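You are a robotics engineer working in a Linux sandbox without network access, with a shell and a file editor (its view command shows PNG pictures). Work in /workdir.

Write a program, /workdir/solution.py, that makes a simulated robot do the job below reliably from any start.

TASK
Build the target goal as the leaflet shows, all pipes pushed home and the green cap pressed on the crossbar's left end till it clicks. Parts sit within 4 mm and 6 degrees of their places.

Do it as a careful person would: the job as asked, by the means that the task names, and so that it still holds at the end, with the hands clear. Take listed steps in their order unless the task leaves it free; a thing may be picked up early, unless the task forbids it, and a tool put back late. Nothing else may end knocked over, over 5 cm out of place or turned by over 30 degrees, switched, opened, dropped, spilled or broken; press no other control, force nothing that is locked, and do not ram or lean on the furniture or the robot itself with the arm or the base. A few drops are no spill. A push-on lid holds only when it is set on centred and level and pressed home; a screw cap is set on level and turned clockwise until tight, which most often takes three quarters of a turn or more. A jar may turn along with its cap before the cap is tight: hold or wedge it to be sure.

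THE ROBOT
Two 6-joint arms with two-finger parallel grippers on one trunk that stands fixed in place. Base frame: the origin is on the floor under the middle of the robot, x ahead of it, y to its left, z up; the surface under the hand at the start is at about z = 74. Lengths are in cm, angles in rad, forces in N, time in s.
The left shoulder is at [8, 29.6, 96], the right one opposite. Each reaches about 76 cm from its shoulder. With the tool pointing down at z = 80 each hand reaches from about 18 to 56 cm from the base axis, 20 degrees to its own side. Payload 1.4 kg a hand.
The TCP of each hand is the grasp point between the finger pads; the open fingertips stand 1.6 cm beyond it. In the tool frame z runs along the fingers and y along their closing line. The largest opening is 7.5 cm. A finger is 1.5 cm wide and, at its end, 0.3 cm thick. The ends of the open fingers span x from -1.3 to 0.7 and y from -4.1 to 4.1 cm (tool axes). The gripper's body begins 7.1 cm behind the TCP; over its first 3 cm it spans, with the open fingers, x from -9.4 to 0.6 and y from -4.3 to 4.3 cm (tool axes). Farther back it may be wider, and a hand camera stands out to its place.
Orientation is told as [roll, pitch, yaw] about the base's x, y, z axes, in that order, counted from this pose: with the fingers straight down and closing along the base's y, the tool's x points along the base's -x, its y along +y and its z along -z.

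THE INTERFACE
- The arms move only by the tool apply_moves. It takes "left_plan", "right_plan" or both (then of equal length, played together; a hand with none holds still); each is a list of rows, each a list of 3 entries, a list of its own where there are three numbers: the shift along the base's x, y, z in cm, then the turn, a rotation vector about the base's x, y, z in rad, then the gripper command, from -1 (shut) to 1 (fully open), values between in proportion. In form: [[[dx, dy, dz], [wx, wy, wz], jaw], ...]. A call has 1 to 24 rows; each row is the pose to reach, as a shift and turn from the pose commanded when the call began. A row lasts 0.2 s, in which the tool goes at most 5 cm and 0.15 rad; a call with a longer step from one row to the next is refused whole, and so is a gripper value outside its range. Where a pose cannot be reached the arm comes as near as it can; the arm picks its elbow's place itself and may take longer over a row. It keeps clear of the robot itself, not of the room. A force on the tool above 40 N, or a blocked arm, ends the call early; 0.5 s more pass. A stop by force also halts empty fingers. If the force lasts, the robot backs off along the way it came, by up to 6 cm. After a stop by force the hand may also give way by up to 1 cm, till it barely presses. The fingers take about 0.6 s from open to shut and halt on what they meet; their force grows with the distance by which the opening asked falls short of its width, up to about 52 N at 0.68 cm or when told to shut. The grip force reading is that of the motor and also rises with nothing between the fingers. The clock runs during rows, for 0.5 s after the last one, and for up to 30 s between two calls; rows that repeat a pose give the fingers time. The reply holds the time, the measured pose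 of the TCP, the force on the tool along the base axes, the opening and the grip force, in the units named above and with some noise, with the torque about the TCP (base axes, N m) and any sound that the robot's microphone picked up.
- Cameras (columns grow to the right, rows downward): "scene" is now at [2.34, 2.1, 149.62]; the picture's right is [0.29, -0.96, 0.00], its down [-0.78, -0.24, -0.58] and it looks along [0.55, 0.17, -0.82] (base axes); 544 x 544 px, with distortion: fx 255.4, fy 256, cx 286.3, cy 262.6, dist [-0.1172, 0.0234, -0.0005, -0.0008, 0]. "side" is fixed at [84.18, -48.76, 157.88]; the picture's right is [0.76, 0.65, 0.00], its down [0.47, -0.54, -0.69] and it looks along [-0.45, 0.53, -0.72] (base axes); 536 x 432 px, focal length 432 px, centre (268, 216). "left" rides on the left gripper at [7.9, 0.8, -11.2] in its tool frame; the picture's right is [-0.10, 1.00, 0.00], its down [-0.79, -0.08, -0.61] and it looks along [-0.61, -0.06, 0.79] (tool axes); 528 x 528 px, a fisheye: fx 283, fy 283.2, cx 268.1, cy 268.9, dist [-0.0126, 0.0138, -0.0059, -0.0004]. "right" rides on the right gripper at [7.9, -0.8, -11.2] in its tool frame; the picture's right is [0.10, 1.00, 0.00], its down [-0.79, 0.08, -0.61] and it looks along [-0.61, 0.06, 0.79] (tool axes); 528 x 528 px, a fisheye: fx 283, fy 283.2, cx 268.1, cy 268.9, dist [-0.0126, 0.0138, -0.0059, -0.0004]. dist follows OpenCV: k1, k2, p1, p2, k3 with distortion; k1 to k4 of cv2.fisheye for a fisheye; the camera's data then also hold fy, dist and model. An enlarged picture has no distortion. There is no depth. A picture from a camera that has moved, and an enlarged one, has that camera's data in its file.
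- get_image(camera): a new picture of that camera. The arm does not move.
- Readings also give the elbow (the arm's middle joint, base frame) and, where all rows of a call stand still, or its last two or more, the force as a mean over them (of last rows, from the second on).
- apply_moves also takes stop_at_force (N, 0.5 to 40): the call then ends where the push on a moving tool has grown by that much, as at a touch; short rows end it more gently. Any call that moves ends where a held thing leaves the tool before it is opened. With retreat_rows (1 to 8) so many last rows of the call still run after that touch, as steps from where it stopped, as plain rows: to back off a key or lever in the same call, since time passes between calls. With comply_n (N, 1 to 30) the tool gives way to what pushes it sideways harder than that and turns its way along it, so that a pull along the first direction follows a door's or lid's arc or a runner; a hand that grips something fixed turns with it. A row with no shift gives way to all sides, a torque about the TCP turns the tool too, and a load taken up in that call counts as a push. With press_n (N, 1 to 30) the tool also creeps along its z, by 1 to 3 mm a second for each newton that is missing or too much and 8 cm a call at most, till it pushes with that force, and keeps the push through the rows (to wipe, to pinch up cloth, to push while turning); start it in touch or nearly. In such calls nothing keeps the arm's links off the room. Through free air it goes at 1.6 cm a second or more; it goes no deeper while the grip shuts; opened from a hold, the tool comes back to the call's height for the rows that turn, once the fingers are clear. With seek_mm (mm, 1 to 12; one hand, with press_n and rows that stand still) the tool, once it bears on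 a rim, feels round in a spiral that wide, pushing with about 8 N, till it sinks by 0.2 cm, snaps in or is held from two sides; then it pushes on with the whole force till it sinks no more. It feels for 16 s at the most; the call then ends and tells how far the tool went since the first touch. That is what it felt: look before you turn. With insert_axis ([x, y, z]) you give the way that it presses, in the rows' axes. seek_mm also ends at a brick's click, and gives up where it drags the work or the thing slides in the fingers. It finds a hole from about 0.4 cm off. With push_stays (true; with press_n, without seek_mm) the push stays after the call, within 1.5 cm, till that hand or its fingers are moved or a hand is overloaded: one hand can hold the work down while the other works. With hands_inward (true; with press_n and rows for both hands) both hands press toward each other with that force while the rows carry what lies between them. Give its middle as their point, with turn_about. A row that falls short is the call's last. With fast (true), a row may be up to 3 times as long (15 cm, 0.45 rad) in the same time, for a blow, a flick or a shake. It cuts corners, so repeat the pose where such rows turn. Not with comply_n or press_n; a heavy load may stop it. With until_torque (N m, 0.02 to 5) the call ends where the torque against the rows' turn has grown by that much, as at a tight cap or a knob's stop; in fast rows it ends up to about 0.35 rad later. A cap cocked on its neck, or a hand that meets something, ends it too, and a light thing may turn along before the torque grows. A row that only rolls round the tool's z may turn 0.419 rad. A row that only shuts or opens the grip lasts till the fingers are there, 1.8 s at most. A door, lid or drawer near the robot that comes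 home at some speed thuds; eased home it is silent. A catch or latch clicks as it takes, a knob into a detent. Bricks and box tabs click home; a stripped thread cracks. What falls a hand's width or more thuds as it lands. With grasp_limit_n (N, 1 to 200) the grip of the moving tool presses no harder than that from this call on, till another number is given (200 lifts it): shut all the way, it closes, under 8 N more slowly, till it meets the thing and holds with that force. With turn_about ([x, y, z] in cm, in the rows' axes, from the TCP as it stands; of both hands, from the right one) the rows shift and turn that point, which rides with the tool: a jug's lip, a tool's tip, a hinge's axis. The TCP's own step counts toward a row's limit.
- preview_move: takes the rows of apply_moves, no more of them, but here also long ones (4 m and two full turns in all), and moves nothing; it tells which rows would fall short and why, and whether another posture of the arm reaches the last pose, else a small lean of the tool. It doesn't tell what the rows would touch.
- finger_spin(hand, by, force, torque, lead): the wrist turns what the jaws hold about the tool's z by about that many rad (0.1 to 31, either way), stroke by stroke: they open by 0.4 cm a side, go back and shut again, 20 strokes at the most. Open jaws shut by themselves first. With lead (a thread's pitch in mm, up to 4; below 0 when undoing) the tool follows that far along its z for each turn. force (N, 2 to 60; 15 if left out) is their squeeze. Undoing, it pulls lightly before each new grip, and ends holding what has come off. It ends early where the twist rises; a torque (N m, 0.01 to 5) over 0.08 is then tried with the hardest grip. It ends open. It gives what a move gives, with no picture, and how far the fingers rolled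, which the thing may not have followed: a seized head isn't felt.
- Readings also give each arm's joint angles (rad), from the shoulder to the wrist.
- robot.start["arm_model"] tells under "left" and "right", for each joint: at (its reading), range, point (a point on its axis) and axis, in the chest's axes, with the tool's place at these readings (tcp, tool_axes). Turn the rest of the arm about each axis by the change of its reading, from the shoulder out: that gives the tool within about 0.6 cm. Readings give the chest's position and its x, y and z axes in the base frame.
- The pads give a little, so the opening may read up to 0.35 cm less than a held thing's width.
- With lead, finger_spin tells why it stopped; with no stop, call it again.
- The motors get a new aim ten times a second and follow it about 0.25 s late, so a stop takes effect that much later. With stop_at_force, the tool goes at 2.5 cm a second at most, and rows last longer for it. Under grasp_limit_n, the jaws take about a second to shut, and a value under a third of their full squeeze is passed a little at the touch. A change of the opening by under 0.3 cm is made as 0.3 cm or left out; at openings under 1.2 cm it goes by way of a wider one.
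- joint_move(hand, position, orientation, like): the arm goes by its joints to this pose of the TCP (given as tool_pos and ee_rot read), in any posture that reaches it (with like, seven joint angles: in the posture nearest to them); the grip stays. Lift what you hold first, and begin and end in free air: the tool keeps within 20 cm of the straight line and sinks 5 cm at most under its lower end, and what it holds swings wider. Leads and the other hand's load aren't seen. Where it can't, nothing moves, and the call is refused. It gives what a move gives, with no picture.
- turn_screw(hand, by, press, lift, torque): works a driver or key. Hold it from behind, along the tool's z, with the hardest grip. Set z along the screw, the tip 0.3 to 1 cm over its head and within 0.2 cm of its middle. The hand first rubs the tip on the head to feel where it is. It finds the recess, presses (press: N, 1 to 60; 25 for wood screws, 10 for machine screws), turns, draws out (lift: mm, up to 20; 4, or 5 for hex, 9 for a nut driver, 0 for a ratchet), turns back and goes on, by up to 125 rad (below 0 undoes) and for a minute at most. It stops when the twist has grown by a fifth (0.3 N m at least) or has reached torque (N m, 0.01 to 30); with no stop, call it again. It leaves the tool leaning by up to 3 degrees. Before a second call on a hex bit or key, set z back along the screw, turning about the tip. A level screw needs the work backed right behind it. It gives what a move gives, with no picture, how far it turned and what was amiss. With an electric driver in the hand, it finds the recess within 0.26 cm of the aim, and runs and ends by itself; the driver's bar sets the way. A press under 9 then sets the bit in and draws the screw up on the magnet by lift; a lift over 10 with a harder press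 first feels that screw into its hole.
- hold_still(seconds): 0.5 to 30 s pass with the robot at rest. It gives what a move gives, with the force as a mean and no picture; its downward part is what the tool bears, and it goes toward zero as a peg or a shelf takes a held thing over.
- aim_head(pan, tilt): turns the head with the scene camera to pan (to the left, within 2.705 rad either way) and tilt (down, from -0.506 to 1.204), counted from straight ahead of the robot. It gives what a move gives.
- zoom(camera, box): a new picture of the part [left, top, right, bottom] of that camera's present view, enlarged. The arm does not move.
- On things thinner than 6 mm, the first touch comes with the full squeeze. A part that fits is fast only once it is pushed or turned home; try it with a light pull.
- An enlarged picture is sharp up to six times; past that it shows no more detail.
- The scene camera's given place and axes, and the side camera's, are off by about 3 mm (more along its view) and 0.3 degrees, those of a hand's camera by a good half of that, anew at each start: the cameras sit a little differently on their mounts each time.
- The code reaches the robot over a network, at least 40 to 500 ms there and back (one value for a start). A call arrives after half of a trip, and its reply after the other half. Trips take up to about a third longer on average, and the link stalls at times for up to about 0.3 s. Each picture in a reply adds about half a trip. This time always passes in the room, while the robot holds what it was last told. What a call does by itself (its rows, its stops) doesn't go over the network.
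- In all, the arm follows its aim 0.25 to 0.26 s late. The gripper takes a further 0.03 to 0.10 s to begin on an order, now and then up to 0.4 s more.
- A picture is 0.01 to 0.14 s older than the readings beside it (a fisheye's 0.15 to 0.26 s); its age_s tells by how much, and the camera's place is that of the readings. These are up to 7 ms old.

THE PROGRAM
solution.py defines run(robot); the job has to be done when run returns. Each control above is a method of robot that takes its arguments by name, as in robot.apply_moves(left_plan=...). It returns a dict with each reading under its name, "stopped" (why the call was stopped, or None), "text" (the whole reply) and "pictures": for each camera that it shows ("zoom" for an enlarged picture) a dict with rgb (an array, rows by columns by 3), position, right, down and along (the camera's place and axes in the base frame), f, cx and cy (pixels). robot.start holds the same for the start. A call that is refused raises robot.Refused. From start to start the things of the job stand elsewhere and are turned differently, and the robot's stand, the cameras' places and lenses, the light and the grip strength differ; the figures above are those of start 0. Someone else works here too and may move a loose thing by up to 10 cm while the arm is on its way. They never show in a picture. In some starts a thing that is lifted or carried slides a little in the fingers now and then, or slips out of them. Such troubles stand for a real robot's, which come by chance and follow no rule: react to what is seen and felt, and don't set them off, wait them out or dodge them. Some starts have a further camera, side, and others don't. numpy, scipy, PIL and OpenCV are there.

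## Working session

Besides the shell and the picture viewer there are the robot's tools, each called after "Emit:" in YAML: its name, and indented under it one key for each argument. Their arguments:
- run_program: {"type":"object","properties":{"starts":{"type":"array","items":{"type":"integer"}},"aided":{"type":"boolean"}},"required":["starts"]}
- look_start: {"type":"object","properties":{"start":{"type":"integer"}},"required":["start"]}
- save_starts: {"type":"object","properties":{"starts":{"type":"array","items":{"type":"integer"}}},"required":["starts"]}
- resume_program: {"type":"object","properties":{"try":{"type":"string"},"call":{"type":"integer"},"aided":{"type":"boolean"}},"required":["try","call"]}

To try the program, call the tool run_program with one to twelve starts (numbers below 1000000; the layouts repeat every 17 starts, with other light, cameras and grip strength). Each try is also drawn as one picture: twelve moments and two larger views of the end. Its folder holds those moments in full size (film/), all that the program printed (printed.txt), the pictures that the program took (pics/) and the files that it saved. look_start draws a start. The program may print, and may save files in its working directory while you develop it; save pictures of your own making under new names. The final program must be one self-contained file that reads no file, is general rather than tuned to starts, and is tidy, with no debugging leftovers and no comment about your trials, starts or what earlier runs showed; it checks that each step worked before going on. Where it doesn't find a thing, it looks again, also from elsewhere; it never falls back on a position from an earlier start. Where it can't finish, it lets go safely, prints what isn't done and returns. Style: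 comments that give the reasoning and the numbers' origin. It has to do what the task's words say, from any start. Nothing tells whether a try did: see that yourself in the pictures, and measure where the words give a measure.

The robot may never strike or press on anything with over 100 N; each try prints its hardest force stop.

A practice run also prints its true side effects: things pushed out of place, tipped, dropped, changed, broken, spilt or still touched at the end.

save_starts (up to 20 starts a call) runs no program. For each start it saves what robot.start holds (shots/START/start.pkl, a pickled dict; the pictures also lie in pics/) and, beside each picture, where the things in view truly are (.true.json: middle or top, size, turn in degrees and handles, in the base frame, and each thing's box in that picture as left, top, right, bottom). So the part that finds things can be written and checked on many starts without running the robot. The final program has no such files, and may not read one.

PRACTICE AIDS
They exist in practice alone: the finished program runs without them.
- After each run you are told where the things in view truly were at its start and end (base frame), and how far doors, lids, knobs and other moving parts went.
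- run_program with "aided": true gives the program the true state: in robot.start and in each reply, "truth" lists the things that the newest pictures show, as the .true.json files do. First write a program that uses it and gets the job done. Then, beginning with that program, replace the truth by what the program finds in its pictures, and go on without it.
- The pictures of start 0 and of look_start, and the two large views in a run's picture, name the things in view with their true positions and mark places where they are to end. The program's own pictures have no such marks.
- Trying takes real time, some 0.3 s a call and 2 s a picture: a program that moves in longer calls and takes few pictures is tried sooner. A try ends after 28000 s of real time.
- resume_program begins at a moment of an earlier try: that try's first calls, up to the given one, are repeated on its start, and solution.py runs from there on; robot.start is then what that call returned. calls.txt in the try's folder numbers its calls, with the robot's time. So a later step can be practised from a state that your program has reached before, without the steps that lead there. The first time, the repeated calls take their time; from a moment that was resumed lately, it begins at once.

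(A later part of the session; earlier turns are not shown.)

```bash
cd /workdir && cat src/70_plan.py
```

```text
# ======================================================================================
# Planning: clear paths, grasps, and the way of a part from hand to hand to its seat.
# ======================================================================================

CLUTTER = 77.0               # top of the trays' rims, cradles and holders
UNSEEN = box((15, 100), (-80, 80), (TABLE, 86.5))    # as high as the tallest part stands
STANDOFF = 4.5               # a hand comes straight in from this far, and leaves so
FINGER_ROOM = 1.8            # by this much the fingers are opened wider than a part
REGRASP = 3.0                # the cost of a change of grasp; an easy posture costs about 0.5
PARKED = np.array([-0.15, -0.6, 1.2, 1.2, np.pi / 2, 0])


def cheapest_path(costs, true_cost):
    """The cheapest path from node 0 to node 1. The given costs are hopeful; an edge's true
    cost is only worked out once it lies on the best path."""
    checked = set()
    while True:
        total, before = dijkstra(costs, indices=0, return_predecessors=True)
        if np.isinf(total[1]):
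            return None
        path = [1]
        while path[0] != 0:
            path.insert(0, int(before[path[0]]))
        fresh = [edge for edge in itertools.pairwise(path) if edge not in checked]
        if not fresh:
            return path
        for edge in fresh:
            checked.add(edge)
            costs[edge] = true_cost(*edge)
            if np.isinf(costs[edge]):
                break


@functools.lru_cache
def fingers_skin(opening):
    return skin_of(fingers_shape(opening), 1.8)


def backed(tool, by=STANDOFF):
    return tool @ shift(-by * Z)


class Planner(Room):
    def obstacles(self, skip=(), arms=()):
        """Parts at rest, the robot's body and the named arms with their loads, as (pose, solids)."""
        parts = [p for p in self.parts if p.known or p.hints]       # a lost part may still be there
        parts = [p for p in parts if p not in skip and (p.holder is None or p.holder in arms)]
        fixed = ROBOT_BODY if self.known else ROBOT_BODY + [UNSEEN]
        return ([(p.pose, p.solids) for p in parts] + [(np.eye(4), fixed)] + self.stands
                + [body for arm in arms for body in arm.bodies()])

    def clearance(self, arm, q, opening, obstacles, load=None):
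        """For each posture: the gap to the nearest obstacle (3 cm at most), the lowest height of fingers
        and load, and that of the rest. `load` gives the points of a held part in the tool frame."""
        tips = fingers_skin(round(opening, 1))
        tips = tips if load is None else np.vstack([tips, load])
        points = [apply(arm.tool_at(q), np.vstack([tips, arm.palm_skin]))]
        radii = [np.zeros(len(tips)), np.full(len(arm.palm_skin), 0.5)]
        for a, b, radius in arm.limbs(q):
            n = int(norm(b[0] - a[0]) / 4) + 2
            points.append(np.linspace(a, b, n, axis=1)[:, 1:])
            radii.append(np.full(n - 1, radius + 0.7))
        points, radii = np.concatenate(points, axis=1), np.concatenate(radii)
        # The wall on the left stands at least a hand's width beyond the parts.
        wall = max([50] + [p.centre[1] + 11 for p in self.known if p.holder is None])
        gaps, heights = np.minimum(wall - points[..., 1] - radii, 3), points[..., 2] - radii
        low, high = (points - radii[:, None]).min(axis=(0, 1)), (points + radii[:, None]).max(axis=(0, 1))
        radii, squares = np.broadcast_to(radii, gaps.shape), np.sum(points ** 2, axis=2)
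        for T, solids in obstacles:
            for solid in solids:
                centre, reach = apply(T, solid.centre), solid.reach + 3
                if norm(centre - np.clip(centre, low, high)) < reach:
                    near = squares - 2 * points @ centre + centre @ centre < (reach + radii) ** 2
                    if near.any():
                        distance = solid.distance(apply(inv(T), points[near])) - radii[near]
                        gaps[near] = np.minimum(gaps[near], distance)
        return np.c_[gaps.min(axis=1), heights[:, :len(tips)].min(axis=1), heights[:, len(tips):].min(axis=1)]

    def path(self, arm, goal, effort=4):
        """Postures, a row apart, that take an arm to a posture and are clear of everything."""
        obstacles = self.obstacles(arms=[self.other(arm)])
        load = apply(arm.part.value, arm.part.skin) if arm.part else None
        opening = arm.opening if arm.part else max(arm.opening, arm.jaw)
        ends = np.array([arm.q, goal])
        at_ends = self.clearance(arm, ends, opening, obstacles, load)
        # The likely ways out from either end: backward, up, toward the shoulder or to its side.
        exits = arm.posture_for(np.array([
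            shift(by) @ T for T in arm.tool_at(ends) for home in [unit((arm.base - T[:3, 3]) * (1, 1, 0))]
            for by in (-STANDOFF * T[:3, 2], 4 * Z, 14 * Z, 24 * Z, 14 * home + 2 * Z, 15 * arm.side * Y + 2 * Z)]))

        def clear(q, wanted):
            """Near the ends a path may be as tight as they are."""
            away = norm((q[:, None] - ends) * LEVERS, axis=2)
            needed = np.minimum((at_ends - 0.25 + min(wanted[0], 1) / 10 * away[..., None]).min(axis=1), wanted)
            return np.all(self.clearance(arm, q, opening, obstacles, load) >= needed, axis=1)

        # More and more random postures are tried as waypoints, with less and less room asked for.
        for count, wanted in ((0, (2.5, 81, 81)), (50, (2.2, 81, 80)), (120, (1.0, 79, 78)), (200, (0.2, 78, 77)))[:effort]:
            shares = np.clip(self.rng.uniform(-0.25, 1.25, (count, 1)), 0, 1)
            # Leaning the shoulder back or stretching the elbow lifts the hand.
            stray = self.rng.normal((0, -0.15, -0.1, 0.1, 0, 0), (0.25, 0.25, 0.3, 0.35, 0.3, 0.4), (count, 6))
            nodes = ends[0] + shares * (ends[1] - ends[0]) + stray * self.rng.uniform(0.1, 1.3, (count, 1))
            nodes = np.vstack([ends, exits, nodes])
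            nodes = nodes[(arm.leeway(nodes) > 0.04) & clear(nodes, wanted) | (np.arange(len(nodes)) < 2)]
            lengths = norm((nodes[:, None] - nodes) * LEVERS, axis=2) + 1

            def true_length(i, j):
                line = np.linspace(nodes[i], nodes[j], int(lengths[i, j] / 1.5) + 2)
                return lengths[i, j] if all(clear(q, wanted).all() for q in (line[1::4], line)) else np.inf

            if path := cheapest_path(lengths, true_length):
                marks = np.r_[0, np.cumsum(lengths[path[:-1], path[1:]])]
                shares = np.linspace(0, 1, int(marks[-1] / 3.2) + 4)[1:]
                eased = marks[-1] * (shares - 0.7 * np.sin(2 * np.pi * shares) / (2 * np.pi))
                eased = np.sort(np.r_[eased, marks[1:-1]])
                return np.array([np.interp(eased, marks, q) for q in nodes[path].T]).T
        return None

    def travel(self, arm, goal):
        postures = self.path(arm, goal)
        if postures is None:
            raise Setback(f"no clear path for the {arm.name} arm")
        self.follow(arm, postures)

    def park(self, arm):
        """Raises an arm over its own shoulder, out of the way of the other and of the head's view."""
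        if np.abs(arm.q - PARKED).max() > 0.1:
            self.travel(arm, PARKED)

    def stance(self, arm, part, grasp, T, lift, obstacles, floor=0.0, spare=0.14, push=0.0):
        """The cost of holding a part with a grasp at pose T, of moving it by `lift` from there and
        of pushing it the other way; and the twin of the pose that does it best."""
        tools = T @ part.kind.twins @ grasp.tool
        way = np.linspace(0 * lift, lift, int(norm(lift) / 4) + 2)
        q = arm.posture_for(np.stack([shift(by) @ tools for by in way] + [backed(tools)], 1))
        force = np.minimum(arm.strength(q[:, 0], -unit(lift), T[:3, 3]), push)
        strain = force[:, None] * arm.strain(q[:, 0], -unit(lift), T[:3, 3])
        pushing = q[:, 0] + strain
        leeway = np.minimum(arm.leeway(q).min(axis=1), arm.leeway(pushing) + 0.1)
        costs = (grasp.cost + 0.15 / np.maximum(leeway, 0.01) + 0.1 * np.abs(q[:, 0, 4] - np.pi / 2)
                 + norm(strain, axis=1) + (push - force) ** 2 / 30)
        # The robot refuses a command that would take the hand into its body, even as a push.
        refused = distance_to(ROBOT_BODY, apply(arm.tool_at(pushing), arm.outline)).min(axis=1) < 1 + 7 * spare
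        order = [k for k in np.argsort(costs) if leeway[k] > spare and not refused[k]]
        for some in (order[:4], order[4:]):
            if some:
                (gaps, tips, body), (shut_gaps, *_) = (
                    self.clearance(arm, q[some].reshape(-1, 6), opening, obstacles).reshape(len(some), -1, 3).min(axis=1).T
                    for opening in (grasp.width + FINGER_ROOM, grasp.width))
                total = costs[some] + 0.4 / np.maximum(gaps, 0.01) + np.maximum(floor + 0.3 - tips, 0)
                total += 3 * np.maximum(CLUTTER + 1 - body, 0) ** 2
                total[(gaps < 2 * spare) | (shut_gaps < spare - 0.14) | (tips < floor - 1.4 + 5 * spare) | (body < TABLE)] = np.inf
                if np.isfinite(total.min()):
                    return total.min(), part.kind.twins[some[total.argmin()]]
        return np.inf, None

    def meeting(self, giver, part, held, grasp, spare):
        """The cost of passing a part to the other hand, the giver's posture for it, and the twin
        of the part to which the new grasp applies."""
        taker = self.other(giver)
        relative = inv(held.tool) @ part.kind.twins @ grasp.tool
        gaps = np.full(len(relative), 2.0)
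        for arms, widths, poses in (((giver, taker), (held.width, grasp.width), relative),
                                    ((taker, giver), (grasp.width, held.width), inv(relative))):
            still, moving = (round(width + FINGER_ROOM, 1) for width in widths)
            points = np.vstack([fingers_skin(moving), arms[1].palm_skin])
            for by in (0, STANDOFF):
                live = gaps > 2 * spare
                distances = distance_to(arms[0].palm + fingers_shape(still), apply(backed(poses[live], by), points))
                gaps[live] = np.minimum(gaps[live], distances.min(axis=1))
        twins = np.flatnonzero(gaps > 2 * spare)
        offers = self.offers(giver)
        tools = giver.tool_at(offers)[:, None] @ relative[twins]
        q = taker.posture_for(np.stack([tools, backed(tools)], 2))
        leeway = np.minimum(taker.leeway(q).min(axis=2), giver.leeway(offers)[:, None])
        costs = 0.3 / np.maximum(leeway, 0.01) + 0.8 / gaps[twins] + (tools[..., 2, 3] - 90) / 30
        obstacles, load = self.obstacles(skip=[part]), apply(inv(held.tool), part.skin)
        for flat in np.argsort(costs, axis=None)[:12]:
            i, k = np.unravel_index(flat, costs.shape)
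            if leeway[i, k] < spare + 0.06:
                break
            if (self.clearance(giver, offers[i:i + 1], held.width, obstacles, load) < (2.5, 81, 81)).any():
                continue
            around = obstacles + giver.bodies(offers[i])[1:]
            if (self.clearance(taker, q[i, k], grasp.width + FINGER_ROOM, around) > (1.5, 80, 80)).all():
                if self.clearance(giver, offers[i:i + 1], held.width, taker.bodies(q[i, k, 0])[1:])[0, 0] > 1:
                    return costs[i, k], offers[i], part.kind.twins[twins[k]]
        return np.inf, None, None

    @functools.lru_cache
    def offers(self, arm):
        """Random easy postures that hold something out between the two shoulders."""
        rng = np.random.default_rng(1)
        places = rng.uniform((25, -10, 86), (46, 10, 112), (12000, 3))
        tools = pose(places, Rotation.from_quat(rng.normal(size=(len(places), 4))).as_matrix())
        q = arm.inverse(np.stack([tools, backed(tools)], 1))
        return q[arm.leeway(q).min(axis=1) > 0.25, 0][:500]

    def useful_grasps(self, part):
        """The grasps in which only the fingers' pads meet the part. Those that have been tried on it
        cost more, so that no step goes wrong in the same way over and over."""
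        result = []
        for grasp in part.kind.grasps:
            fingers = fingers_skin(round(grasp.width + FINGER_ROOM, 1))
            tools = np.array([backed(grasp.tool, by) for by in (0, 2, STANDOFF)])
            if (distance_to(part.solids, apply(tools, fingers)).min() > 0.3
                    and distance_to(self.left.palm, apply(inv(tools), part.skin)).min() > 0.8):
                tries = sum(tool is grasp.tool for tool in part.tried)
                result.append(grasp._replace(cost=grasp.cost + tries ** 2))
        return result

    def route(self, part, seat, margin=0.14):
        """The next move on the cheapest way of a part to its seat:
        ("pick", arm, grasp, twin), ("pass", posture, grasp, twin), ("put", pose) or ("fit", twin)."""
        holds = [(arm, grasp) for arm in self.arms for grasp in self.useful_grasps(part)]
        spots = self.free_spots(part, UPRIGHT) if part.reach < 6.2 and "target" not in part.name else []
        nodes = [part.holder and (part.holder, Grasp(inv(part.value), part.holder.width, 0)), None, *holds, *spots]
        obstacles = self.obstacles(skip=[part])
        costs, moves = np.full((len(nodes),) * 2, np.inf), {}
        in_hand = [i for i, node in enumerate(nodes) if isinstance(node, tuple)]

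        def spare(i):
            """A planned grasp needs more to spare than the present one, as it won't come out exactly."""
            return margin if i else margin / 2

        for i in in_hand:
            arm, grasp = nodes[i]
            if not part.holder:
                costs[0, i], twin = self.stance(arm, part, grasp, part.pose, self.lift(part), obstacles, self.floor(part), spare(0))
                moves[0, i] = "pick", arm, grasp, twin
            if arm.name in seat.hands:
                costs[i, 1], twin = self.stance(arm, part, grasp, seat.pose, seat.lift, obstacles, 0, spare(i), seat.force)
                moves[i, 1] = "fit", twin
            for j in in_hand:
                if j and nodes[j][0] is not arm:
                    costs[i, j] = REGRASP + 2 + nodes[j][1].cost
            for j, spot in enumerate(spots, 2 + len(holds)):
                cost, twin = self.stance(arm, part, grasp, spot, 3 * Z, obstacles, TABLE + 0.9, spare(i))
                if twin is not None:
                    costs[i, j], costs[j, i] = cost + REGRASP, cost if i else np.inf
                    moves[i, j] = "put", spot @ twin

        def true_cost(i, j):
            if i in in_hand and j in in_hand:
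                cost, posture, twin = self.meeting(nodes[i][0], part, nodes[i][1], nodes[j][1], spare(i))
                moves[i, j] = "pass", posture, nodes[j][1], twin
                return costs[i, j] + max(cost - 1.8, 0)
            return costs[i, j]

        path = cheapest_path(costs, true_cost)
        if path:
            return moves[0, path[1]]
        if margin > 0.1:
            return self.route(part, seat, 0.05)
        if part.hints:           # it may have been mistaken for something else
            part.lose()
        raise Setback(f"no way to bring the {part.name} to its place")

    @staticmethod
    def lift(part):
        """How a part is lifted clear of its pegs, holder or cradles."""
        return Z * (8 if part.name == "net" else 4.5)

    @staticmethod
    def floor(part):
        """The height of the table or tray on which a part lies."""
        return min(apply(part.pose, part.skin)[:, 2].min(), TRAY)

    def free_spots(self, part, rest):
        """Poses on the bare table in front of the frame where a part can be set down."""
        points = apply(rest, part.skin)
        rest = shift((*-apply(rest, part.middle)[:2], TABLE - points[:, 2].min())) @ rest
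        yaws = (0,) if part.round and abs(rest[2, 2]) > 0.5 else (-45, 0, 45, 90)
        for x, y in itertools.product((-14, -17, -11), (0, 4, -4)):
            spots = [pose((*self.frame.centre[:2] + (x, y), 0), rot(Z * yaw * DEG)) @ rest for yaw in yaws]
            spots = [spot for spot in spots if all(distance_to(solids, apply(inv(T) @ spot, part.skin)).min() > 2
                                                   for T, solids in self.obstacles(skip=[part]))]
            if spots:
                return spots
        return []

    def face(self, arm, point, avoid, also=(), lowest=80):
        """Takes an arm to where its camera sees a point well, if possible from a direction across
        `avoid`, clear of `also` too and above the height `lowest`. Tells whether it could."""
        yaw, dip, distance, up, aside, roll = np.array(list(itertools.product(
            np.arange(-150, 151, 15) * DEG, np.array([12, 25, 40, 60]) * DEG, (19, 25, 33, 44),
            (-0.3, 0.05), (-0.45, 0, 0.45), (-1.2, 0, 1.2)))).T
        # The line of sight passes the fingertips on the camera's side, so they hide nothing.
        sights = tool_axes(yaw, np.pi / 2 - dip)
        R = sights @ spin(Z, roll) @ spin(-Y, up) @ spin(X, aside)
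        eyes = point - distance[:, None] * sights[..., 2]
        q = arm.posture_for(pose(eyes - R @ arm.camera.value[:3, 3], R))
        leeway = arm.leeway(q)
        costs = distance / 25 + 0.1 / np.maximum(leeway, 0.01) + np.abs(dip - 0.4) + 0.3 * np.abs(aside)
        costs += 2.5 * (sights[..., 2] @ unit(avoid)) ** 2
        costs += self.setbacks * np.cos(2 * yaw + 4 * dip + self.rng.uniform(0, 7)) / 4     # try elsewhere
        obstacles = self.obstacles(arms=[self.other(arm)])
        order = [k for k in np.argsort(costs) if leeway[k] > 0.12]
        cut_off = []
        for some in (order[k:k + 30] for k in range(0, len(order), 30)):
            for k, room in zip(some, self.clearance(arm, q[some], arm.jaw, [*obstacles, *also])):
                # The point lies within a part, so test the sight of places just in front of it.
                marks = point + np.array([(0, 0, -3.5), (1, 1.3, -3.5), (1, -1.3, -3.5), (-1.5, 0, -3.5)]) @ sights[k].T
                if (len(cut_off) > 4 or any(norm(eyes[k] - eye) < 12 for eye in cut_off) or (room < (2.4, lowest, lowest)).any()
                        or hidden(marks, eyes[k], [(*obstacle, 0.2) for obstacle in obstacles]).any()):
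                    continue
                postures = self.path(arm, q[k], effort=2)
                if postures is not None:
                    self.follow(arm, postures)
                    return True
                cut_off.append(eyes[k])
        return False
```

```bash
cd /workdir && sed -n 1,300p src/80_job.py
```

```text
# ======================================================================================
# Handling the parts.
# ======================================================================================

TRIES = 6                    # for each step
FIRM, LIGHT = 32, 4          # N for push fits (they take up to about 25) and for loose ones


class Seat:
    """Where a part belongs. It goes in along its own -z and takes `force` N to go home.

    `mouths` lists for each opening or pipe end that it meets: the host, the point of the host,
    and the point of the part that arrives there when `depth` cm are still to go. `play` is how
    far off it may arrive. `halfway` is a seat on its way in, where it rests for a new grasp."""

    def __init__(self, frame, mouths, depth, force, play, axes=np.eye(3), hands=("left", "right"), halfway=None):
        self.frame, self.axes, self.hands, self.halfway = frame, axes, hands, halfway
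        self.depth, self.force, self.play = depth, force, play
        self.hosts, self.points, tips = zip(*mouths)
        self.tips = np.array(tips, float)
        self.entry = depth + np.ptp(self.tips[:, 2])     # the way to go at the very first mouth

    @property
    def mouths(self):
        return np.array([apply(host.pose, point) for host, point in zip(self.hosts, self.points)])

    @property
    def pose(self):
        R, mouths = self.frame.pose[:3, :3] @ self.axes, self.mouths
        R = rot(swing(R @ (self.tips[-1] - self.tips[0]), mouths[-1] - mouths[0])) @ R
        return pose(mouths.mean(axis=0), R) @ shift(-self.tips.mean(axis=0) - self.depth * Z)

    @property
    def lift(self):
        return self.pose[:3, 2] * (self.entry + 2.5)

    def offset(self, part):
        """The part's shift and turn from its place, in the seat's axes."""
        T = inv(self.pose) @ part.pose
        return T[:3, 3], swing(Z, T[:3, 2]) if part.round else rotvec(T[:3, :3])

    def height(self, part):
        return self.offset(part)[0][2]

    def engages(self, part, lead=-0.2):
        """Whether the part is past the first mouth, or less than `lead` short of it."""
        place, tilt = self.offset(part)
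        return part.known and -2 < place[2] < self.entry + lead and norm(place[:2]) < 3 and norm(tilt) < 0.2

    def bears(self, part):
        """Whether the part is in far enough to be let go; a push fit grips after about 0.5 cm."""
        enough = min(self.depth - 0.7, np.inf if self.force == FIRM else 1.5)
        return self.engages(part) and (self.halfway or self).height(part) < enough

    def in_line(self, part, height, aside=(0, 0)):
        """The part's pose when it is lined up and has this far to go."""
        goal = self.pose @ shift((*aside, height))
        if part.round:
            goal[:3, :3] = rot(swing(part.pose[:3, 2], goal[:3, 2])) @ part.pose[:3, :3]
        return goal


class Worker(Planner):
    seat = None              # the one that is being filled

    def review(self, view):
        """Checks in a view from the head that things are where they were."""
        for part, result in self.orient(view, self.known).items():
            if result.share <= FITS and part.parent is None and self.in_sight(view, part) > 0.6:
                if self.measure(part, ["scene"]).share <= FITS:
                    part.lose()

    def survey(self):
        """Looks over the whole table with the head's camera for whatever is missing."""
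        for arm in self.arms:
            self.park(arm)
        tiles = [self.snap("scene", [(45, y, TRAY)], 35) for y in (38, 0, -38)]
        for view in tiles:
            self.review(view)
        if not self.leaflet.known:       # its drawings could be taken for parts
            self.search(self.leaflet, [self.snap("scene")], 0.5)
        self.search_all(self.pieces, tiles)

    def overlook(self, arm, point, avoid):
        """Looks at a stretch of the table from a hand, which also teaches the arm's errors."""
        if self.face(arm, point, avoid, lowest=89):
            self.orient(self.snap(arm.name), self.known)
            if not all(part.known for part in self.pieces):
                distance = norm(point - arm.camera.pose[:3, 3])
                self.search_all(self.pieces, [self.snap(arm.name, [point], 0.48 * distance)])

    def find(self, parts):
        """Makes sure that these parts are known: looks from the head, then from the hands."""
        if not all(part.known for part in self.pieces):
            self.survey()
        spots = [np.array([x, y, TRAY]) for x in (30, 55) for y in (48, 24, 1, -1, -24, -48)]
        for part in parts:
            last = part.centre
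            for spot in sorted(spots, key=lambda spot: norm(spot - last)):
                if not part.known:
                    arm = self.left if spot[1] > 0 else self.right
                    self.park(self.other(arm))
                    self.overlook(arm, spot, spot - self.scene.pose[:3, 3])
            if not part.known:
                raise Setback(f"the {part.name} is nowhere to be seen")

    def check_grip(self, arm):
        """Measures how a part sits in the fingers, between which it may have slid or swung."""
        if not arm.holds():
            raise Setback(f"the {arm.part.name} has slipped out")
        arm.part.unsettle(0.5)
        self.locate([self.snap(arm.name)], arm.part)

    def measure(self, part, cameras):
        """Looks at the whole of a part, and returns its Fit."""
        part.unsettle(0.5)
        return self.locate([self.snap(name, apply(part.pose, part.skin), 3.5) for name in cameras], part)

    def reach(self, arm, part, grasp):
        """Brings the open fingers around a part."""
        part.tried.append(grasp.tool)
        arm.jaw = min(grasp.width + FINGER_ROOM, FULL_OPENING)
        self.travel(arm, arm.posture_for(backed(part.pose @ grasp.tool)))
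        for attempt in range(5):
            if self.measure(part, [arm.name]).share < ABSENT and not (attempt or part.parent):
                part.lose()
                raise Setback(f"the {part.name} is not where it was")
            tool = part.pose @ grasp.tool
            if part.parent is None:          # keep the fingertips off the table
                lowest = apply(tool, fingers_skin(round(arm.jaw, 1)))[:, 2].min()
                tool = shift(Z * max(self.floor(part) + 0.25 - lowest, 0)) @ tool
            distance, angle = gap(arm.hand.pose, tool)
            if distance < 0.12 + 0.06 * attempt and angle < 2 * DEG:
                return
            if not attempt and gap(arm.hand.pose, backed(tool))[0] > 0.5:
                self.glide(arm, backed(tool))
            self.glide(arm, tool, 1.0)
        if gap(arm.hand.pose, tool)[0] > 0.8:
            raise Setback(f"something keeps the fingers from the {part.name}")

    def close(self, arm, part, grasp):
        self.grip(arm, 0, part.kind.squeeze)
        arm.width, arm.anchor = grasp.width, arm.motors
        if not arm.holds():
            raise Setback(f"the fingers missed the {part.name}")
        part.attach(arm.hand)
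        part.holder, arm.part = arm, part
        part.hints, part.refuted = [], []
        if part.fitted:          # the goal holds it, and the hand gives way
            part.loosen(0.1, 0)
            return
        # The closing fingers centre the part and square it up between their pads.
        part.loosen((0.05, 0.3, 0.05), np.array([2, 0.7, 2]) * DEG, arm.hand.pose)
        marks = apply(grasp.tool, [(0, 0, 0), (3, 0, 0), (0, 0, 3)])
        part.pin(marks * Z if part.round else marks, arm.hand, Y, 0, 0.06)
        part.as_grasped = part.value

    def let_go(self, arm):
        """Opens the fingers and draws the hand back."""
        part, arm.part = arm.part, None
        if part and part.holder is arm:
            part.holder = None
            part.attach(self.frame if part.fitted else None)
        self.grip(arm, arm.opening + FINGER_ROOM)
        self.glide(arm, backed(arm.hand.pose))

    def pick(self, part, arm, grasp, twin):
        self.park(self.other(arm))
        part.relabel(twin)
        self.reach(arm, part, grasp)
        self.close(arm, part, grasp)
        self.glide(arm, shift(self.lift(part)) @ arm.hand.pose, 0.8)
        self.check_grip(arm)

    def hand_over(self, part, posture, grasp, twin):
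        giver, taker = part.holder, self.other(part.holder)
        self.park(taker)
        self.travel(giver, posture)
        part.relabel(twin)
        self.reach(taker, part, grasp)
        self.close(taker, part, grasp)
        self.let_go(giver)
        self.check_grip(taker)
        self.park(giver)

    def put(self, part, spot):
        arm = part.holder
        self.travel(arm, arm.posture_for(shift(3 * Z) @ spot @ inv(part.value)))
        self.check_grip(arm)
        self.glide(arm, spot @ inv(part.value), 0.5)
        self.let_go(arm)

    def bring(self, part, seat):
        """Gets a part into a hand that can fit it."""
        for _ in range(8):
            action, *details = self.route(part, seat)
            if action == "fit":
                return part.relabel(inv(details[0]))
            {"pick": self.pick, "pass": self.hand_over, "put": self.put}[action](part, *details)
        raise Setback(f"no grasp of the {part.name} suits its place")

    def steer(self, part, goal, lever, slant):
        """Makes a small move of a held part. Each joint that moves adds its scatter, so only
        those are used that are worth it. A turn counts like the shift that it gives at `lever`;
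        an error along the goal's z counts less, and `slant` skews that direction."""
        arm, T = part.holder, part.pose
        weights = np.diag([1, 1, 0.3, lever, lever, 0.5 if part.round else lever])
        weights[:2, 2] = -slant
        weights = weights @ np.kron(np.eye(2), goal[:3, :3].T)
        J = weights @ arm.twists(arm.q, T[:3, 3])
        miss = weights @ np.r_[goal[:3, 3] - T[:3, 3], rotvec(goal[:3, :3] @ T[:3, :3].T)]
        options = []
        for used in itertools.product((0, 1), repeat=6):
            K = J * used
            step = np.linalg.solve(K.T @ K + 0.3 * np.eye(6), K.T @ miss)
            options.append((np.sum((miss - K @ step) ** 2) + np.sum((K * SCATTER) ** 2) / 2, tuple(step)))
        step = np.array(min(options[1:])[1])
        self.follow(arm, np.linspace(arm.q, arm.q + step, int(norm(step * LEVERS) / 0.4) + 2)[1:])

    def watch(self, part, seat, cameras):
        """Looks at a held part and the mouths of its seat; tells whether both were made out."""
        goal = [other for other in self.known if other.fitted]
        for other in goal[1:]:
            other.unsettle(0.3)
        stretch = np.outer((-2, np.clip(seat.height(part) - seat.depth + 1.5, 4, 7)), seat.pose[:3, 2])
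        views = [self.snap(name, mouth + stretch, 2.5) for name, mouth in itertools.product(cameras, seat.mouths)]
        around = [item for view in views for item in self.orient(view, goal).items()]
        hosts = [item for item in around if item[0] in seat.hosts] or around     # the part may hide them
        result = overall(self.refit(views, [part], part.unsettle).values())
        return result.points and result.share > FITS and any(seen.share > FITS for _, seen in hosts)

    @staticmethod
    def sweep(part, seat, force):
        """The bodies of an arm that has a part home, and where its command lies when it pushes.
        The robot refuses a command that would bring the arms together, even if it is only a push."""
        arm = part.holder
        home = arm.posture_for(seat.in_line(part, 0) @ inv(part.value))
        way, at = -seat.pose[:3, 2], seat.pose[:3, 3]
        strain = min(force, arm.strength(home, way, at)) * arm.strain(home, way, at)
        return [body for share in (0, 0.5, 1) for body in arm.bodies(home + share * strain)]

    def post_helper(self, part, seat, force):
        """Sends the other hand to watch the seat; returns the names of the cameras to use."""
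        arm, helper, mouth = part.holder, self.other(part.holder), seat.mouths[0]
        if helper.part:
            return [arm.name, "scene"]
        if helper is self.right:
            mouth = seat.mouths[-1]
        if not self.face(helper, mouth, mouth - arm.camera.pose[:3, 3], self.sweep(part, seat, force)):
            self.park(helper)
            return [arm.name, "scene"]
        self.orient(self.snap(helper.name), self.known)
        return [arm.name, helper.name]

    def enter(self, part, seat, cameras):
        """Lines a held part up just short of a mouth and puts it in."""
        arm = part.holder
        lever = max(4.0, norm(seat.tips, axis=1).max())
        pokes = 0
        for attempt in range(16):
            if not self.watch(part, seat, cameras):
                part.place(part.as_grasped, arm.hand)
                part.unsettle(2)
                if not self.watch(part, seat, cameras):
                    raise Setback(f"the {part.name} cannot be made out at its place")
            place, tilt = seat.offset(part)
            height = place[2] - seat.depth
            if height < -0.2 and norm(place[:2]) < 0.3:
                return
            # The surest way in is an arc of one shoulder joint alone, aimed through the mouth,
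            # unless the part already runs in another mouth.
            arcs = arm.twists(arm.q, part.pose[:3, 3])[:3, :2].T @ seat.pose[:3, :3]
            arc = max(arcs, key=lambda way: abs(unit(way)[2]))
            slant = arc[:2] / arc[2] if norm(arc[:2]) < 0.8 * abs(arc[2]) and not seat.halfway else np.zeros(2)
            # If it keeps landing on the rim the pictures mislead, so it feels round in a spiral.
            aside = 0.08 * np.sqrt(max(pokes - 1, 0)) * rot(2.4 * pokes * Z)[:2, 0]
            misses = (place + np.cross(tilt, seat.tips))[:, :2] - slant * height - aside
            ready = height < 0.8 and max(norm(misses, axis=1).max() / seat.play, norm(tilt) / (2 * DEG)) < 1 + attempt / 8
            aim = -0.6 if ready else max(0.35, height / 3)
            self.steer(part, seat.in_line(part, seat.depth + aim, slant * aim + aside), lever, slant)
            pokes += ready
            if ready and seat.force and seat.height(part) > seat.depth - 0.4:
                self.press(part, seat, LIGHT)
        raise Setback(f"the {part.name} does not go in")

    def press(self, part, seat, force):
        """Leans on a held part with a force along its seat, and keeps it in line."""
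        arm = part.holder
        q = arm.posture_for(seat.in_line(part, seat.height(part)) @ inv(part.value))
        push, at = -force * seat.pose[:3, 2], part.pose[:3, 3]
        commands = {arm: arm.aim(arm.motors_for(q, arm.slack)) + arm.strain(q, push, at)}
        if backer := seat.hosts[0].holder:
            commands[backer] = backer.aim(backer.anchor) + backer.strain(backer.q, -push, at)
        self.send({a: [*np.linspace(a.command, goal, 4)[1:], goal, goal] for a, goal in commands.items()})

    def slide(self, part, seat, until):
        """Moves a loosely fitting part along its seat, a short way at a time, unless it is stopped."""
        for _ in range(14):
            goal = np.clip(until, seat.height(part) - 3, seat.height(part) + 3)
            self.glide(part.holder, seat.in_line(part, goal) @ inv(part.value), 0.6)
```

```bash
cd /workdir && sed -n 301,600p src/80_job.py
```

```text
            if goal == until or abs(seat.height(part) - goal) > 1:
                return

    def push_home(self, part, seat, least):
        """Raises the push whenever the part stops, till it stands at its full depth under well
        more than it took to move it, and eases off again."""
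        way, at = seat.pose[:3, 2], seat.pose[:3, 3]
        strength = min(arm.strength(arm.q, way, at) for arm in self.arms if arm.part)
        force, moved_at, most = 4, 4, min(seat.force, strength)
        for _ in range(30):
            before = seat.height(part)
            self.press(part, seat, force)
            # At full strength the links bend by about 1.3 cm, which the readings take for depth.
            to_go = seat.height(part) + 1.3 * force / strength
            if self.clicked:
                break
            if before - seat.height(part) > 0.5 and before > -0.3:
                moved_at = force
            elif force >= most or to_go < 0.3 and force >= max(moved_at + 8, least):
                break
            else:
                force = min(force + 4, most)
        self.press(part, seat, force / 4)
        self.press(part, seat, 0)

    def take_hold(self, part, arms, away, push, to_go=0.0):
        """Grips a part that is on the goal, ready to push it so far against the direction `away`."""
        obstacles, home = self.obstacles(skip=[part]), shift(-to_go * away) @ part.pose
        options = [(*self.stance(arm, part, grasp, home, (to_go + 0.5) * away, obstacles, push=push), arm, grasp)
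                   for arm in arms for grasp in self.useful_grasps(part)]
        # A grasp near the outer end leaves the most room, also for the other hand.
        _, twin, arm, grasp = min(options, key=lambda o: o[0] - 0.1 * apply(home, o[3].tool[:3, 3] * Z) @ away)
        if twin is None:
            raise Setback(f"no hand can hold the {part.name}")
        if not self.other(arm).part:
            self.park(self.other(arm))
        grasp = grasp._replace(tool=twin @ grasp.tool)
        self.reach(arm, part, grasp)
        self.close(arm, part, grasp)

    def inspect(self, part, seat, cameras):
        """Checks that a part that has been let go sits in its place, well within 4 mm and 6 degrees."""
        # Its end was hard to see between the fingers, so its depth is measured anew.
        part.loosen((0.1, 0.1, 0.3 + abs(seat.height(part)) / 2), 1 * DEG, seat.pose)
        if self.measure(part, cameras).share < ABSENT:
            part.lose()
            raise Setback(f"the {part.name} is not where it was put")
        place, tilt = seat.offset(part)
        # A target that has tipped against the side of its slot is worth one more try.
        most_tilt = 2.7 if "target" in part.name and not self.setbacks else 5
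        if place[2] > 0.25 or norm(place[:2]) > 0.45 or norm(tilt) > most_tilt * DEG:
            raise Setback(f"the {part.name} is not home")

    def insert(self, part, seat):
        """Takes a part from wherever it is, perhaps half way in, as far into a seat as it goes freely.
        Returns the names of the cameras that show it there."""
        axis, host = seat.pose[:3, 2], seat.hosts[0]
        if not seat.engages(part):
            self.bring(part, seat)
        elif not part.holder:
            self.take_hold(part, [arm for arm in self.arms if arm.name in seat.hands], axis, seat.force, max(seat.height(part), 0))
        arm = part.holder
        if not seat.engages(part):
            if not host.holder:
                self.park(self.other(arm))
            # In a new posture the hand may be 2 cm off, so it stops farther out if it can.
            far, near = (arm.posture_for(shift(seat.lift + by * axis) @ seat.pose @ inv(part.value)) for by in (1.5, 0))
            self.travel(arm, far if arm.leeway(far) > 0.05 else near)
        # The crossbar slides freely in the tees, so the other hand holds it against the cap.
        if host.name == "crossbar" and not host.holder:
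            self.take_hold(host, [self.other(arm)], -axis, seat.force)
        for other in self.known:
            if other.parent is self.frame:
                other.unsettle()
        self.check_grip(arm)
        cameras = self.post_helper(part, seat, LIGHT)
        if seat.height(part) > seat.depth - 0.2:
            self.enter(part, seat, cameras)
        if seat.force < FIRM:
            self.slide(part, seat, 0)
        return cameras

    def install(self, part, seat):
        """Takes a part all the way home, and checks that it stays there."""
        if seat.halfway and not seat.engages(part):
            self.insert(part, seat.halfway)
            if not seat.bears(part):
                raise Setback(f"the {part.name} sticks")
            self.let_go(part.holder)
        cameras = self.insert(part, seat)
        arm, helper, host = part.holder, self.other(part.holder), seat.hosts[0]
        if self.clearance(helper, helper.q[None], helper.jaw, self.sweep(part, seat, seat.force))[0, 0] < 1.8:
            cameras = self.post_helper(part, seat, seat.force)
        if seat.force:
            self.push_home(part, seat, FIRM if host.holder or self.setbacks else 0)
        arm.hand.loosen(0.1, 0.3 * DEG)
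        self.measure(part, cameras)
        if not seat.bears(part) or host.holder and not self.clicked:
            raise Setback(f"the {part.name} does not go home")
        self.let_go(arm)
        self.inspect(part, seat, cameras)
        part.fitted = True
        part.attach(self.frame)
        if host.holder:
            self.let_go(host.holder)

    def lean(self, top):
        """How far the part on top of a post is from standing over the post's socket."""
        place = apply(inv(self.frame.pose), top.centre)
        return self.frame.pose[:3, :2] @ (place[:2] - np.sign(place[:2]) * (HALF_DEPTH, HALF_WIDTH))

    def gauge(self, top, arms, avoid=None):
        """Looks at a post from these hands, and returns its lean. Given a direction to avoid, each
        hand first goes to look across it, or across the other's line of sight."""
        goal, middle = [part for part in self.known if part.fitted], top.centre - 8 * Z
        for part in goal[1:]:
            part.loosen((0.15, 0.15, 0.02), 0.6 * DEG, shift(part.centre))
        for arm in arms:
            if avoid is None or self.face(arm, middle, avoid, lowest=84):
                self.orient(self.snap(arm.name), goal)
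                self.orient(self.snap(arm.name, [middle], 11), goal)
                avoid = None if avoid is None else middle - arm.camera.pose[:3, 3]
        return self.lean(top)

    def straighten(self, top):
        """A post can lean by 3 degrees in its socket and stays as it was last pushed, which may take
        its top over 4 mm from its place. It is eased back by a pull that grows till it moves."""
        nearest_first = sorted(self.arms, key=lambda arm: arm.side * (self.frame.centre - top.centre)[1])
        for _ in range(3):
            if norm(self.gauge(top, nearest_first, X)) < 0.2:
                return
            self.take_hold(top, self.arms, Z, push=0)
            arm, pull, frame_at = top.holder, np.zeros(3), self.frame.centre
            self.gauge(top, [self.other(arm)], self.lean(top))
            # The arm's play and bending read like a move of the post, so the cameras have the last word.
            for _ in range(6):
                if norm(self.lean(top)) < 0.1 or norm(pull) > 8 or norm(self.frame.centre - frame_at) > 0.5:
                    break
                for _ in range(8):
                    if norm(self.lean(top)) > 0.05:
                        pull -= 0.3 * unit(self.lean(top))
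                        self.send({arm: [arm.aim(arm.anchor) + arm.strain(arm.q, pull, top.centre)] * 2})
                self.gauge(top, self.arms)
            self.let_go(arm)

    def recover(self):
        """After a setback: notes what has slipped out, and gets both arms free to move."""
        seat = self.seat
        for arm in self.arms:
            if arm.part:
                self.grip(arm, 0, arm.part.kind.squeeze)      # this also ends any push
        for arm in self.arms:
            part = arm.part
            if part and part.holder is arm and not part.fitted:
                if not arm.holds():
                    part.lose()
                    part.hints.append(seat.pose)
                elif not seat.bears(part):
                    if seat.engages(part, 2):
                        self.slide(part, seat, seat.entry + 2.5)
                    continue
            if arm.jaw == 0:
                self.let_go(arm)

    def persist(self, action, *details):
        """Carries out one step, trying again after each setback."""
        self.clicked = False
        for self.setbacks in range(TRIES):
            try:
                if self.setbacks:
                    self.recover()
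                return action(*details)
            except (Setback, self.robot.Refused):
                if self.setbacks == TRIES - 1:
                    raise

    def add(self, name, seat):
        """Looks whether things have been moved, and fits the nearest part of that name."""
        self.seat = seat
        like = [part for part in self.parts if part.name == name and not part.fitted]
        self.review(self.snap("scene", [part.centre for part in self.pieces], 10))
        self.find([self.frame] + like)
        self.install(min(like, key=lambda part: (not part.holder, norm(part.centre - seat.mouths[0]))), seat)

    def prepare(self):
        """Finds all parts, and lets each hand see them from two sides."""
        self.read(self.robot.aim_head(pan=0.0, tilt=1.0))
        self.snap("scene")
        self.find(self.pieces)
        for arm in self.arms:
            self.orient(self.snap(arm.name), self.known)
            for aside, avoid in ((0, X), (27, Y)):
                self.overlook(arm, self.frame.centre + arm.side * aside * Y + 3 * Z, avoid)
            self.park(arm)
        self.find(self.pieces)

    def fitted(self, name):
        """The parts of that name on the goal, from left to right."""
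        return sorted((p for p in self.parts if p.name == name and p.fitted), key=lambda p: -p.centre[1])

    def steps(self):
        """The leaflet's steps in order: yields a part's name and its seat."""
        frame, fitted, origin = self.frame, self.fitted, np.zeros(3)

        def sockets(name, x):
            for y in (HALF_WIDTH, -HALF_WIDTH):
                yield name, Seat(frame, [(frame, (x, y, SOCKET_TOP), origin)], SOCKET_TOP - SOCKET_FLOOR, FIRM, 0.08)

        def posts(name, host, length, depth, force, play):
            for pipe in fitted(host):
                yield name, Seat(frame, [(pipe, length * Z, origin)], depth, force, play)

        yield from sockets("short pipe", HALF_DEPTH)
        tops = [(pipe, SHORT * Z, y * Y) for pipe, y in zip(fitted("short pipe"), (HALF_WIDTH, -HALF_WIDTH))]
        yield "net", Seat(frame, tops, SOCKET_FLOOR + SHORT - SOCKET_TOP, LIGHT, 0.12)
        yield from posts("black cap", "short pipe", SHORT, CAP_DEPTH, FIRM, 0.08)
        # The tall target goes in last, as it would be in the way of the hand.
        for colour, y in (("yellow", SLOT_PITCH), ("orange", -SLOT_PITCH), ("blue", 0)):
            yield colour + " target", Seat(frame, [(frame, (SLOT_X, y, SLOT_TOP), origin)], SLOT_TOP - PLATE, 8, 0.06)
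        yield from sockets("long pipe", -HALF_DEPTH)
        yield from posts("pad", "long pipe", LONG, SOCKET_FLOOR + LONG - SOCKET_TOP, LIGHT, 0.12)
        yield from posts("tee", "long pipe", LONG, TEE_DEPTH, FIRM, 0.08)
        # No one grasp spans the crossbar's whole way, so it is let go where it balances in the right tee.
        # It is never pushed, as that would tip the posts.
        (left, right), mouth, along = fitted("tee"), (0, -TEE_HALF, TEE_AXIS), rot(X * np.pi / 2)
        halfway = Seat(frame, [(right, mouth, origin)], BAR_BALANCE + TEE_HALF, 0, 0.12, along, ["right"])
        barrels = [(left, mouth, origin), (right, mouth, 2 * HALF_WIDTH * Z)]
        yield "crossbar", Seat(frame, barrels, BAR_SHAFT - 2 * HALF_WIDTH, 0, 0.12, along, ["right"], halfway)
        yield "green cap", Seat(frame, [(fitted("crossbar")[0], origin, origin)], CAP_DEPTH, FIRM, 0.08, rot(-X * np.pi / 2), ["left"])

    def set_down(self, part):
        """Lays a held part on a free spot of the table, if need be just as it hangs in the hand."""
        arm, obstacles = part.holder, self.obstacles(skip=[part])
        held = Grasp(inv(part.value), arm.width, 0)
        hanging = [pose(R=tool_axes(0, pitch)) @ part.value for pitch in (0, 0.5)]
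        self.park(self.other(arm))
        for rest in part.kind.rests + hanging:
            for spot in self.free_spots(part, rest):
                _, twin = self.stance(arm, part, held, spot, 3 * Z, obstacles, TABLE, 0.07)
                if twin is not None:
                    return self.put(part, spot @ twin)
        raise Setback(f"no place to set the {part.name} down")

    def stand_back(self):
        """Empties both hands and draws them back."""
        self.recover()
        for arm in self.arms:
            if arm.part:
                self.set_down(arm.part)
        for arm in self.arms:
            self.park(arm)

    def missing(self):
        """The names of the parts that were never fitted, or that the head no longer sees on the goal."""
        view = self.snap("scene", [self.frame.centre + 8 * Z], 22)
        results = self.orient(view, self.known)
        gone = [part for part, result in results.items() if result.share < ABSENT and self.in_sight(view, part) > 0.6]
        return [part.name for part in self.pieces if not part.fitted or part in gone]


def run(robot):
    worker = Worker(robot)
    try:
        worker.persist(worker.prepare)
        for name, seat in worker.steps():
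            worker.persist(worker.add, name, seat)
        for top in worker.fitted("black cap") + worker.fitted("tee"):
            worker.persist(worker.straighten, top)
    except (Setback, robot.Refused) as trouble:
        print("Cannot go on:", trouble)
    try:
        worker.persist(worker.stand_back)
    except (Setback, robot.Refused) as trouble:
        print("The hands are not clear:", trouble)
    missing = worker.missing()
    print("Not fitted: " + ", ".join(missing) if missing else "The goal is built, and the green cap has clicked.")
```

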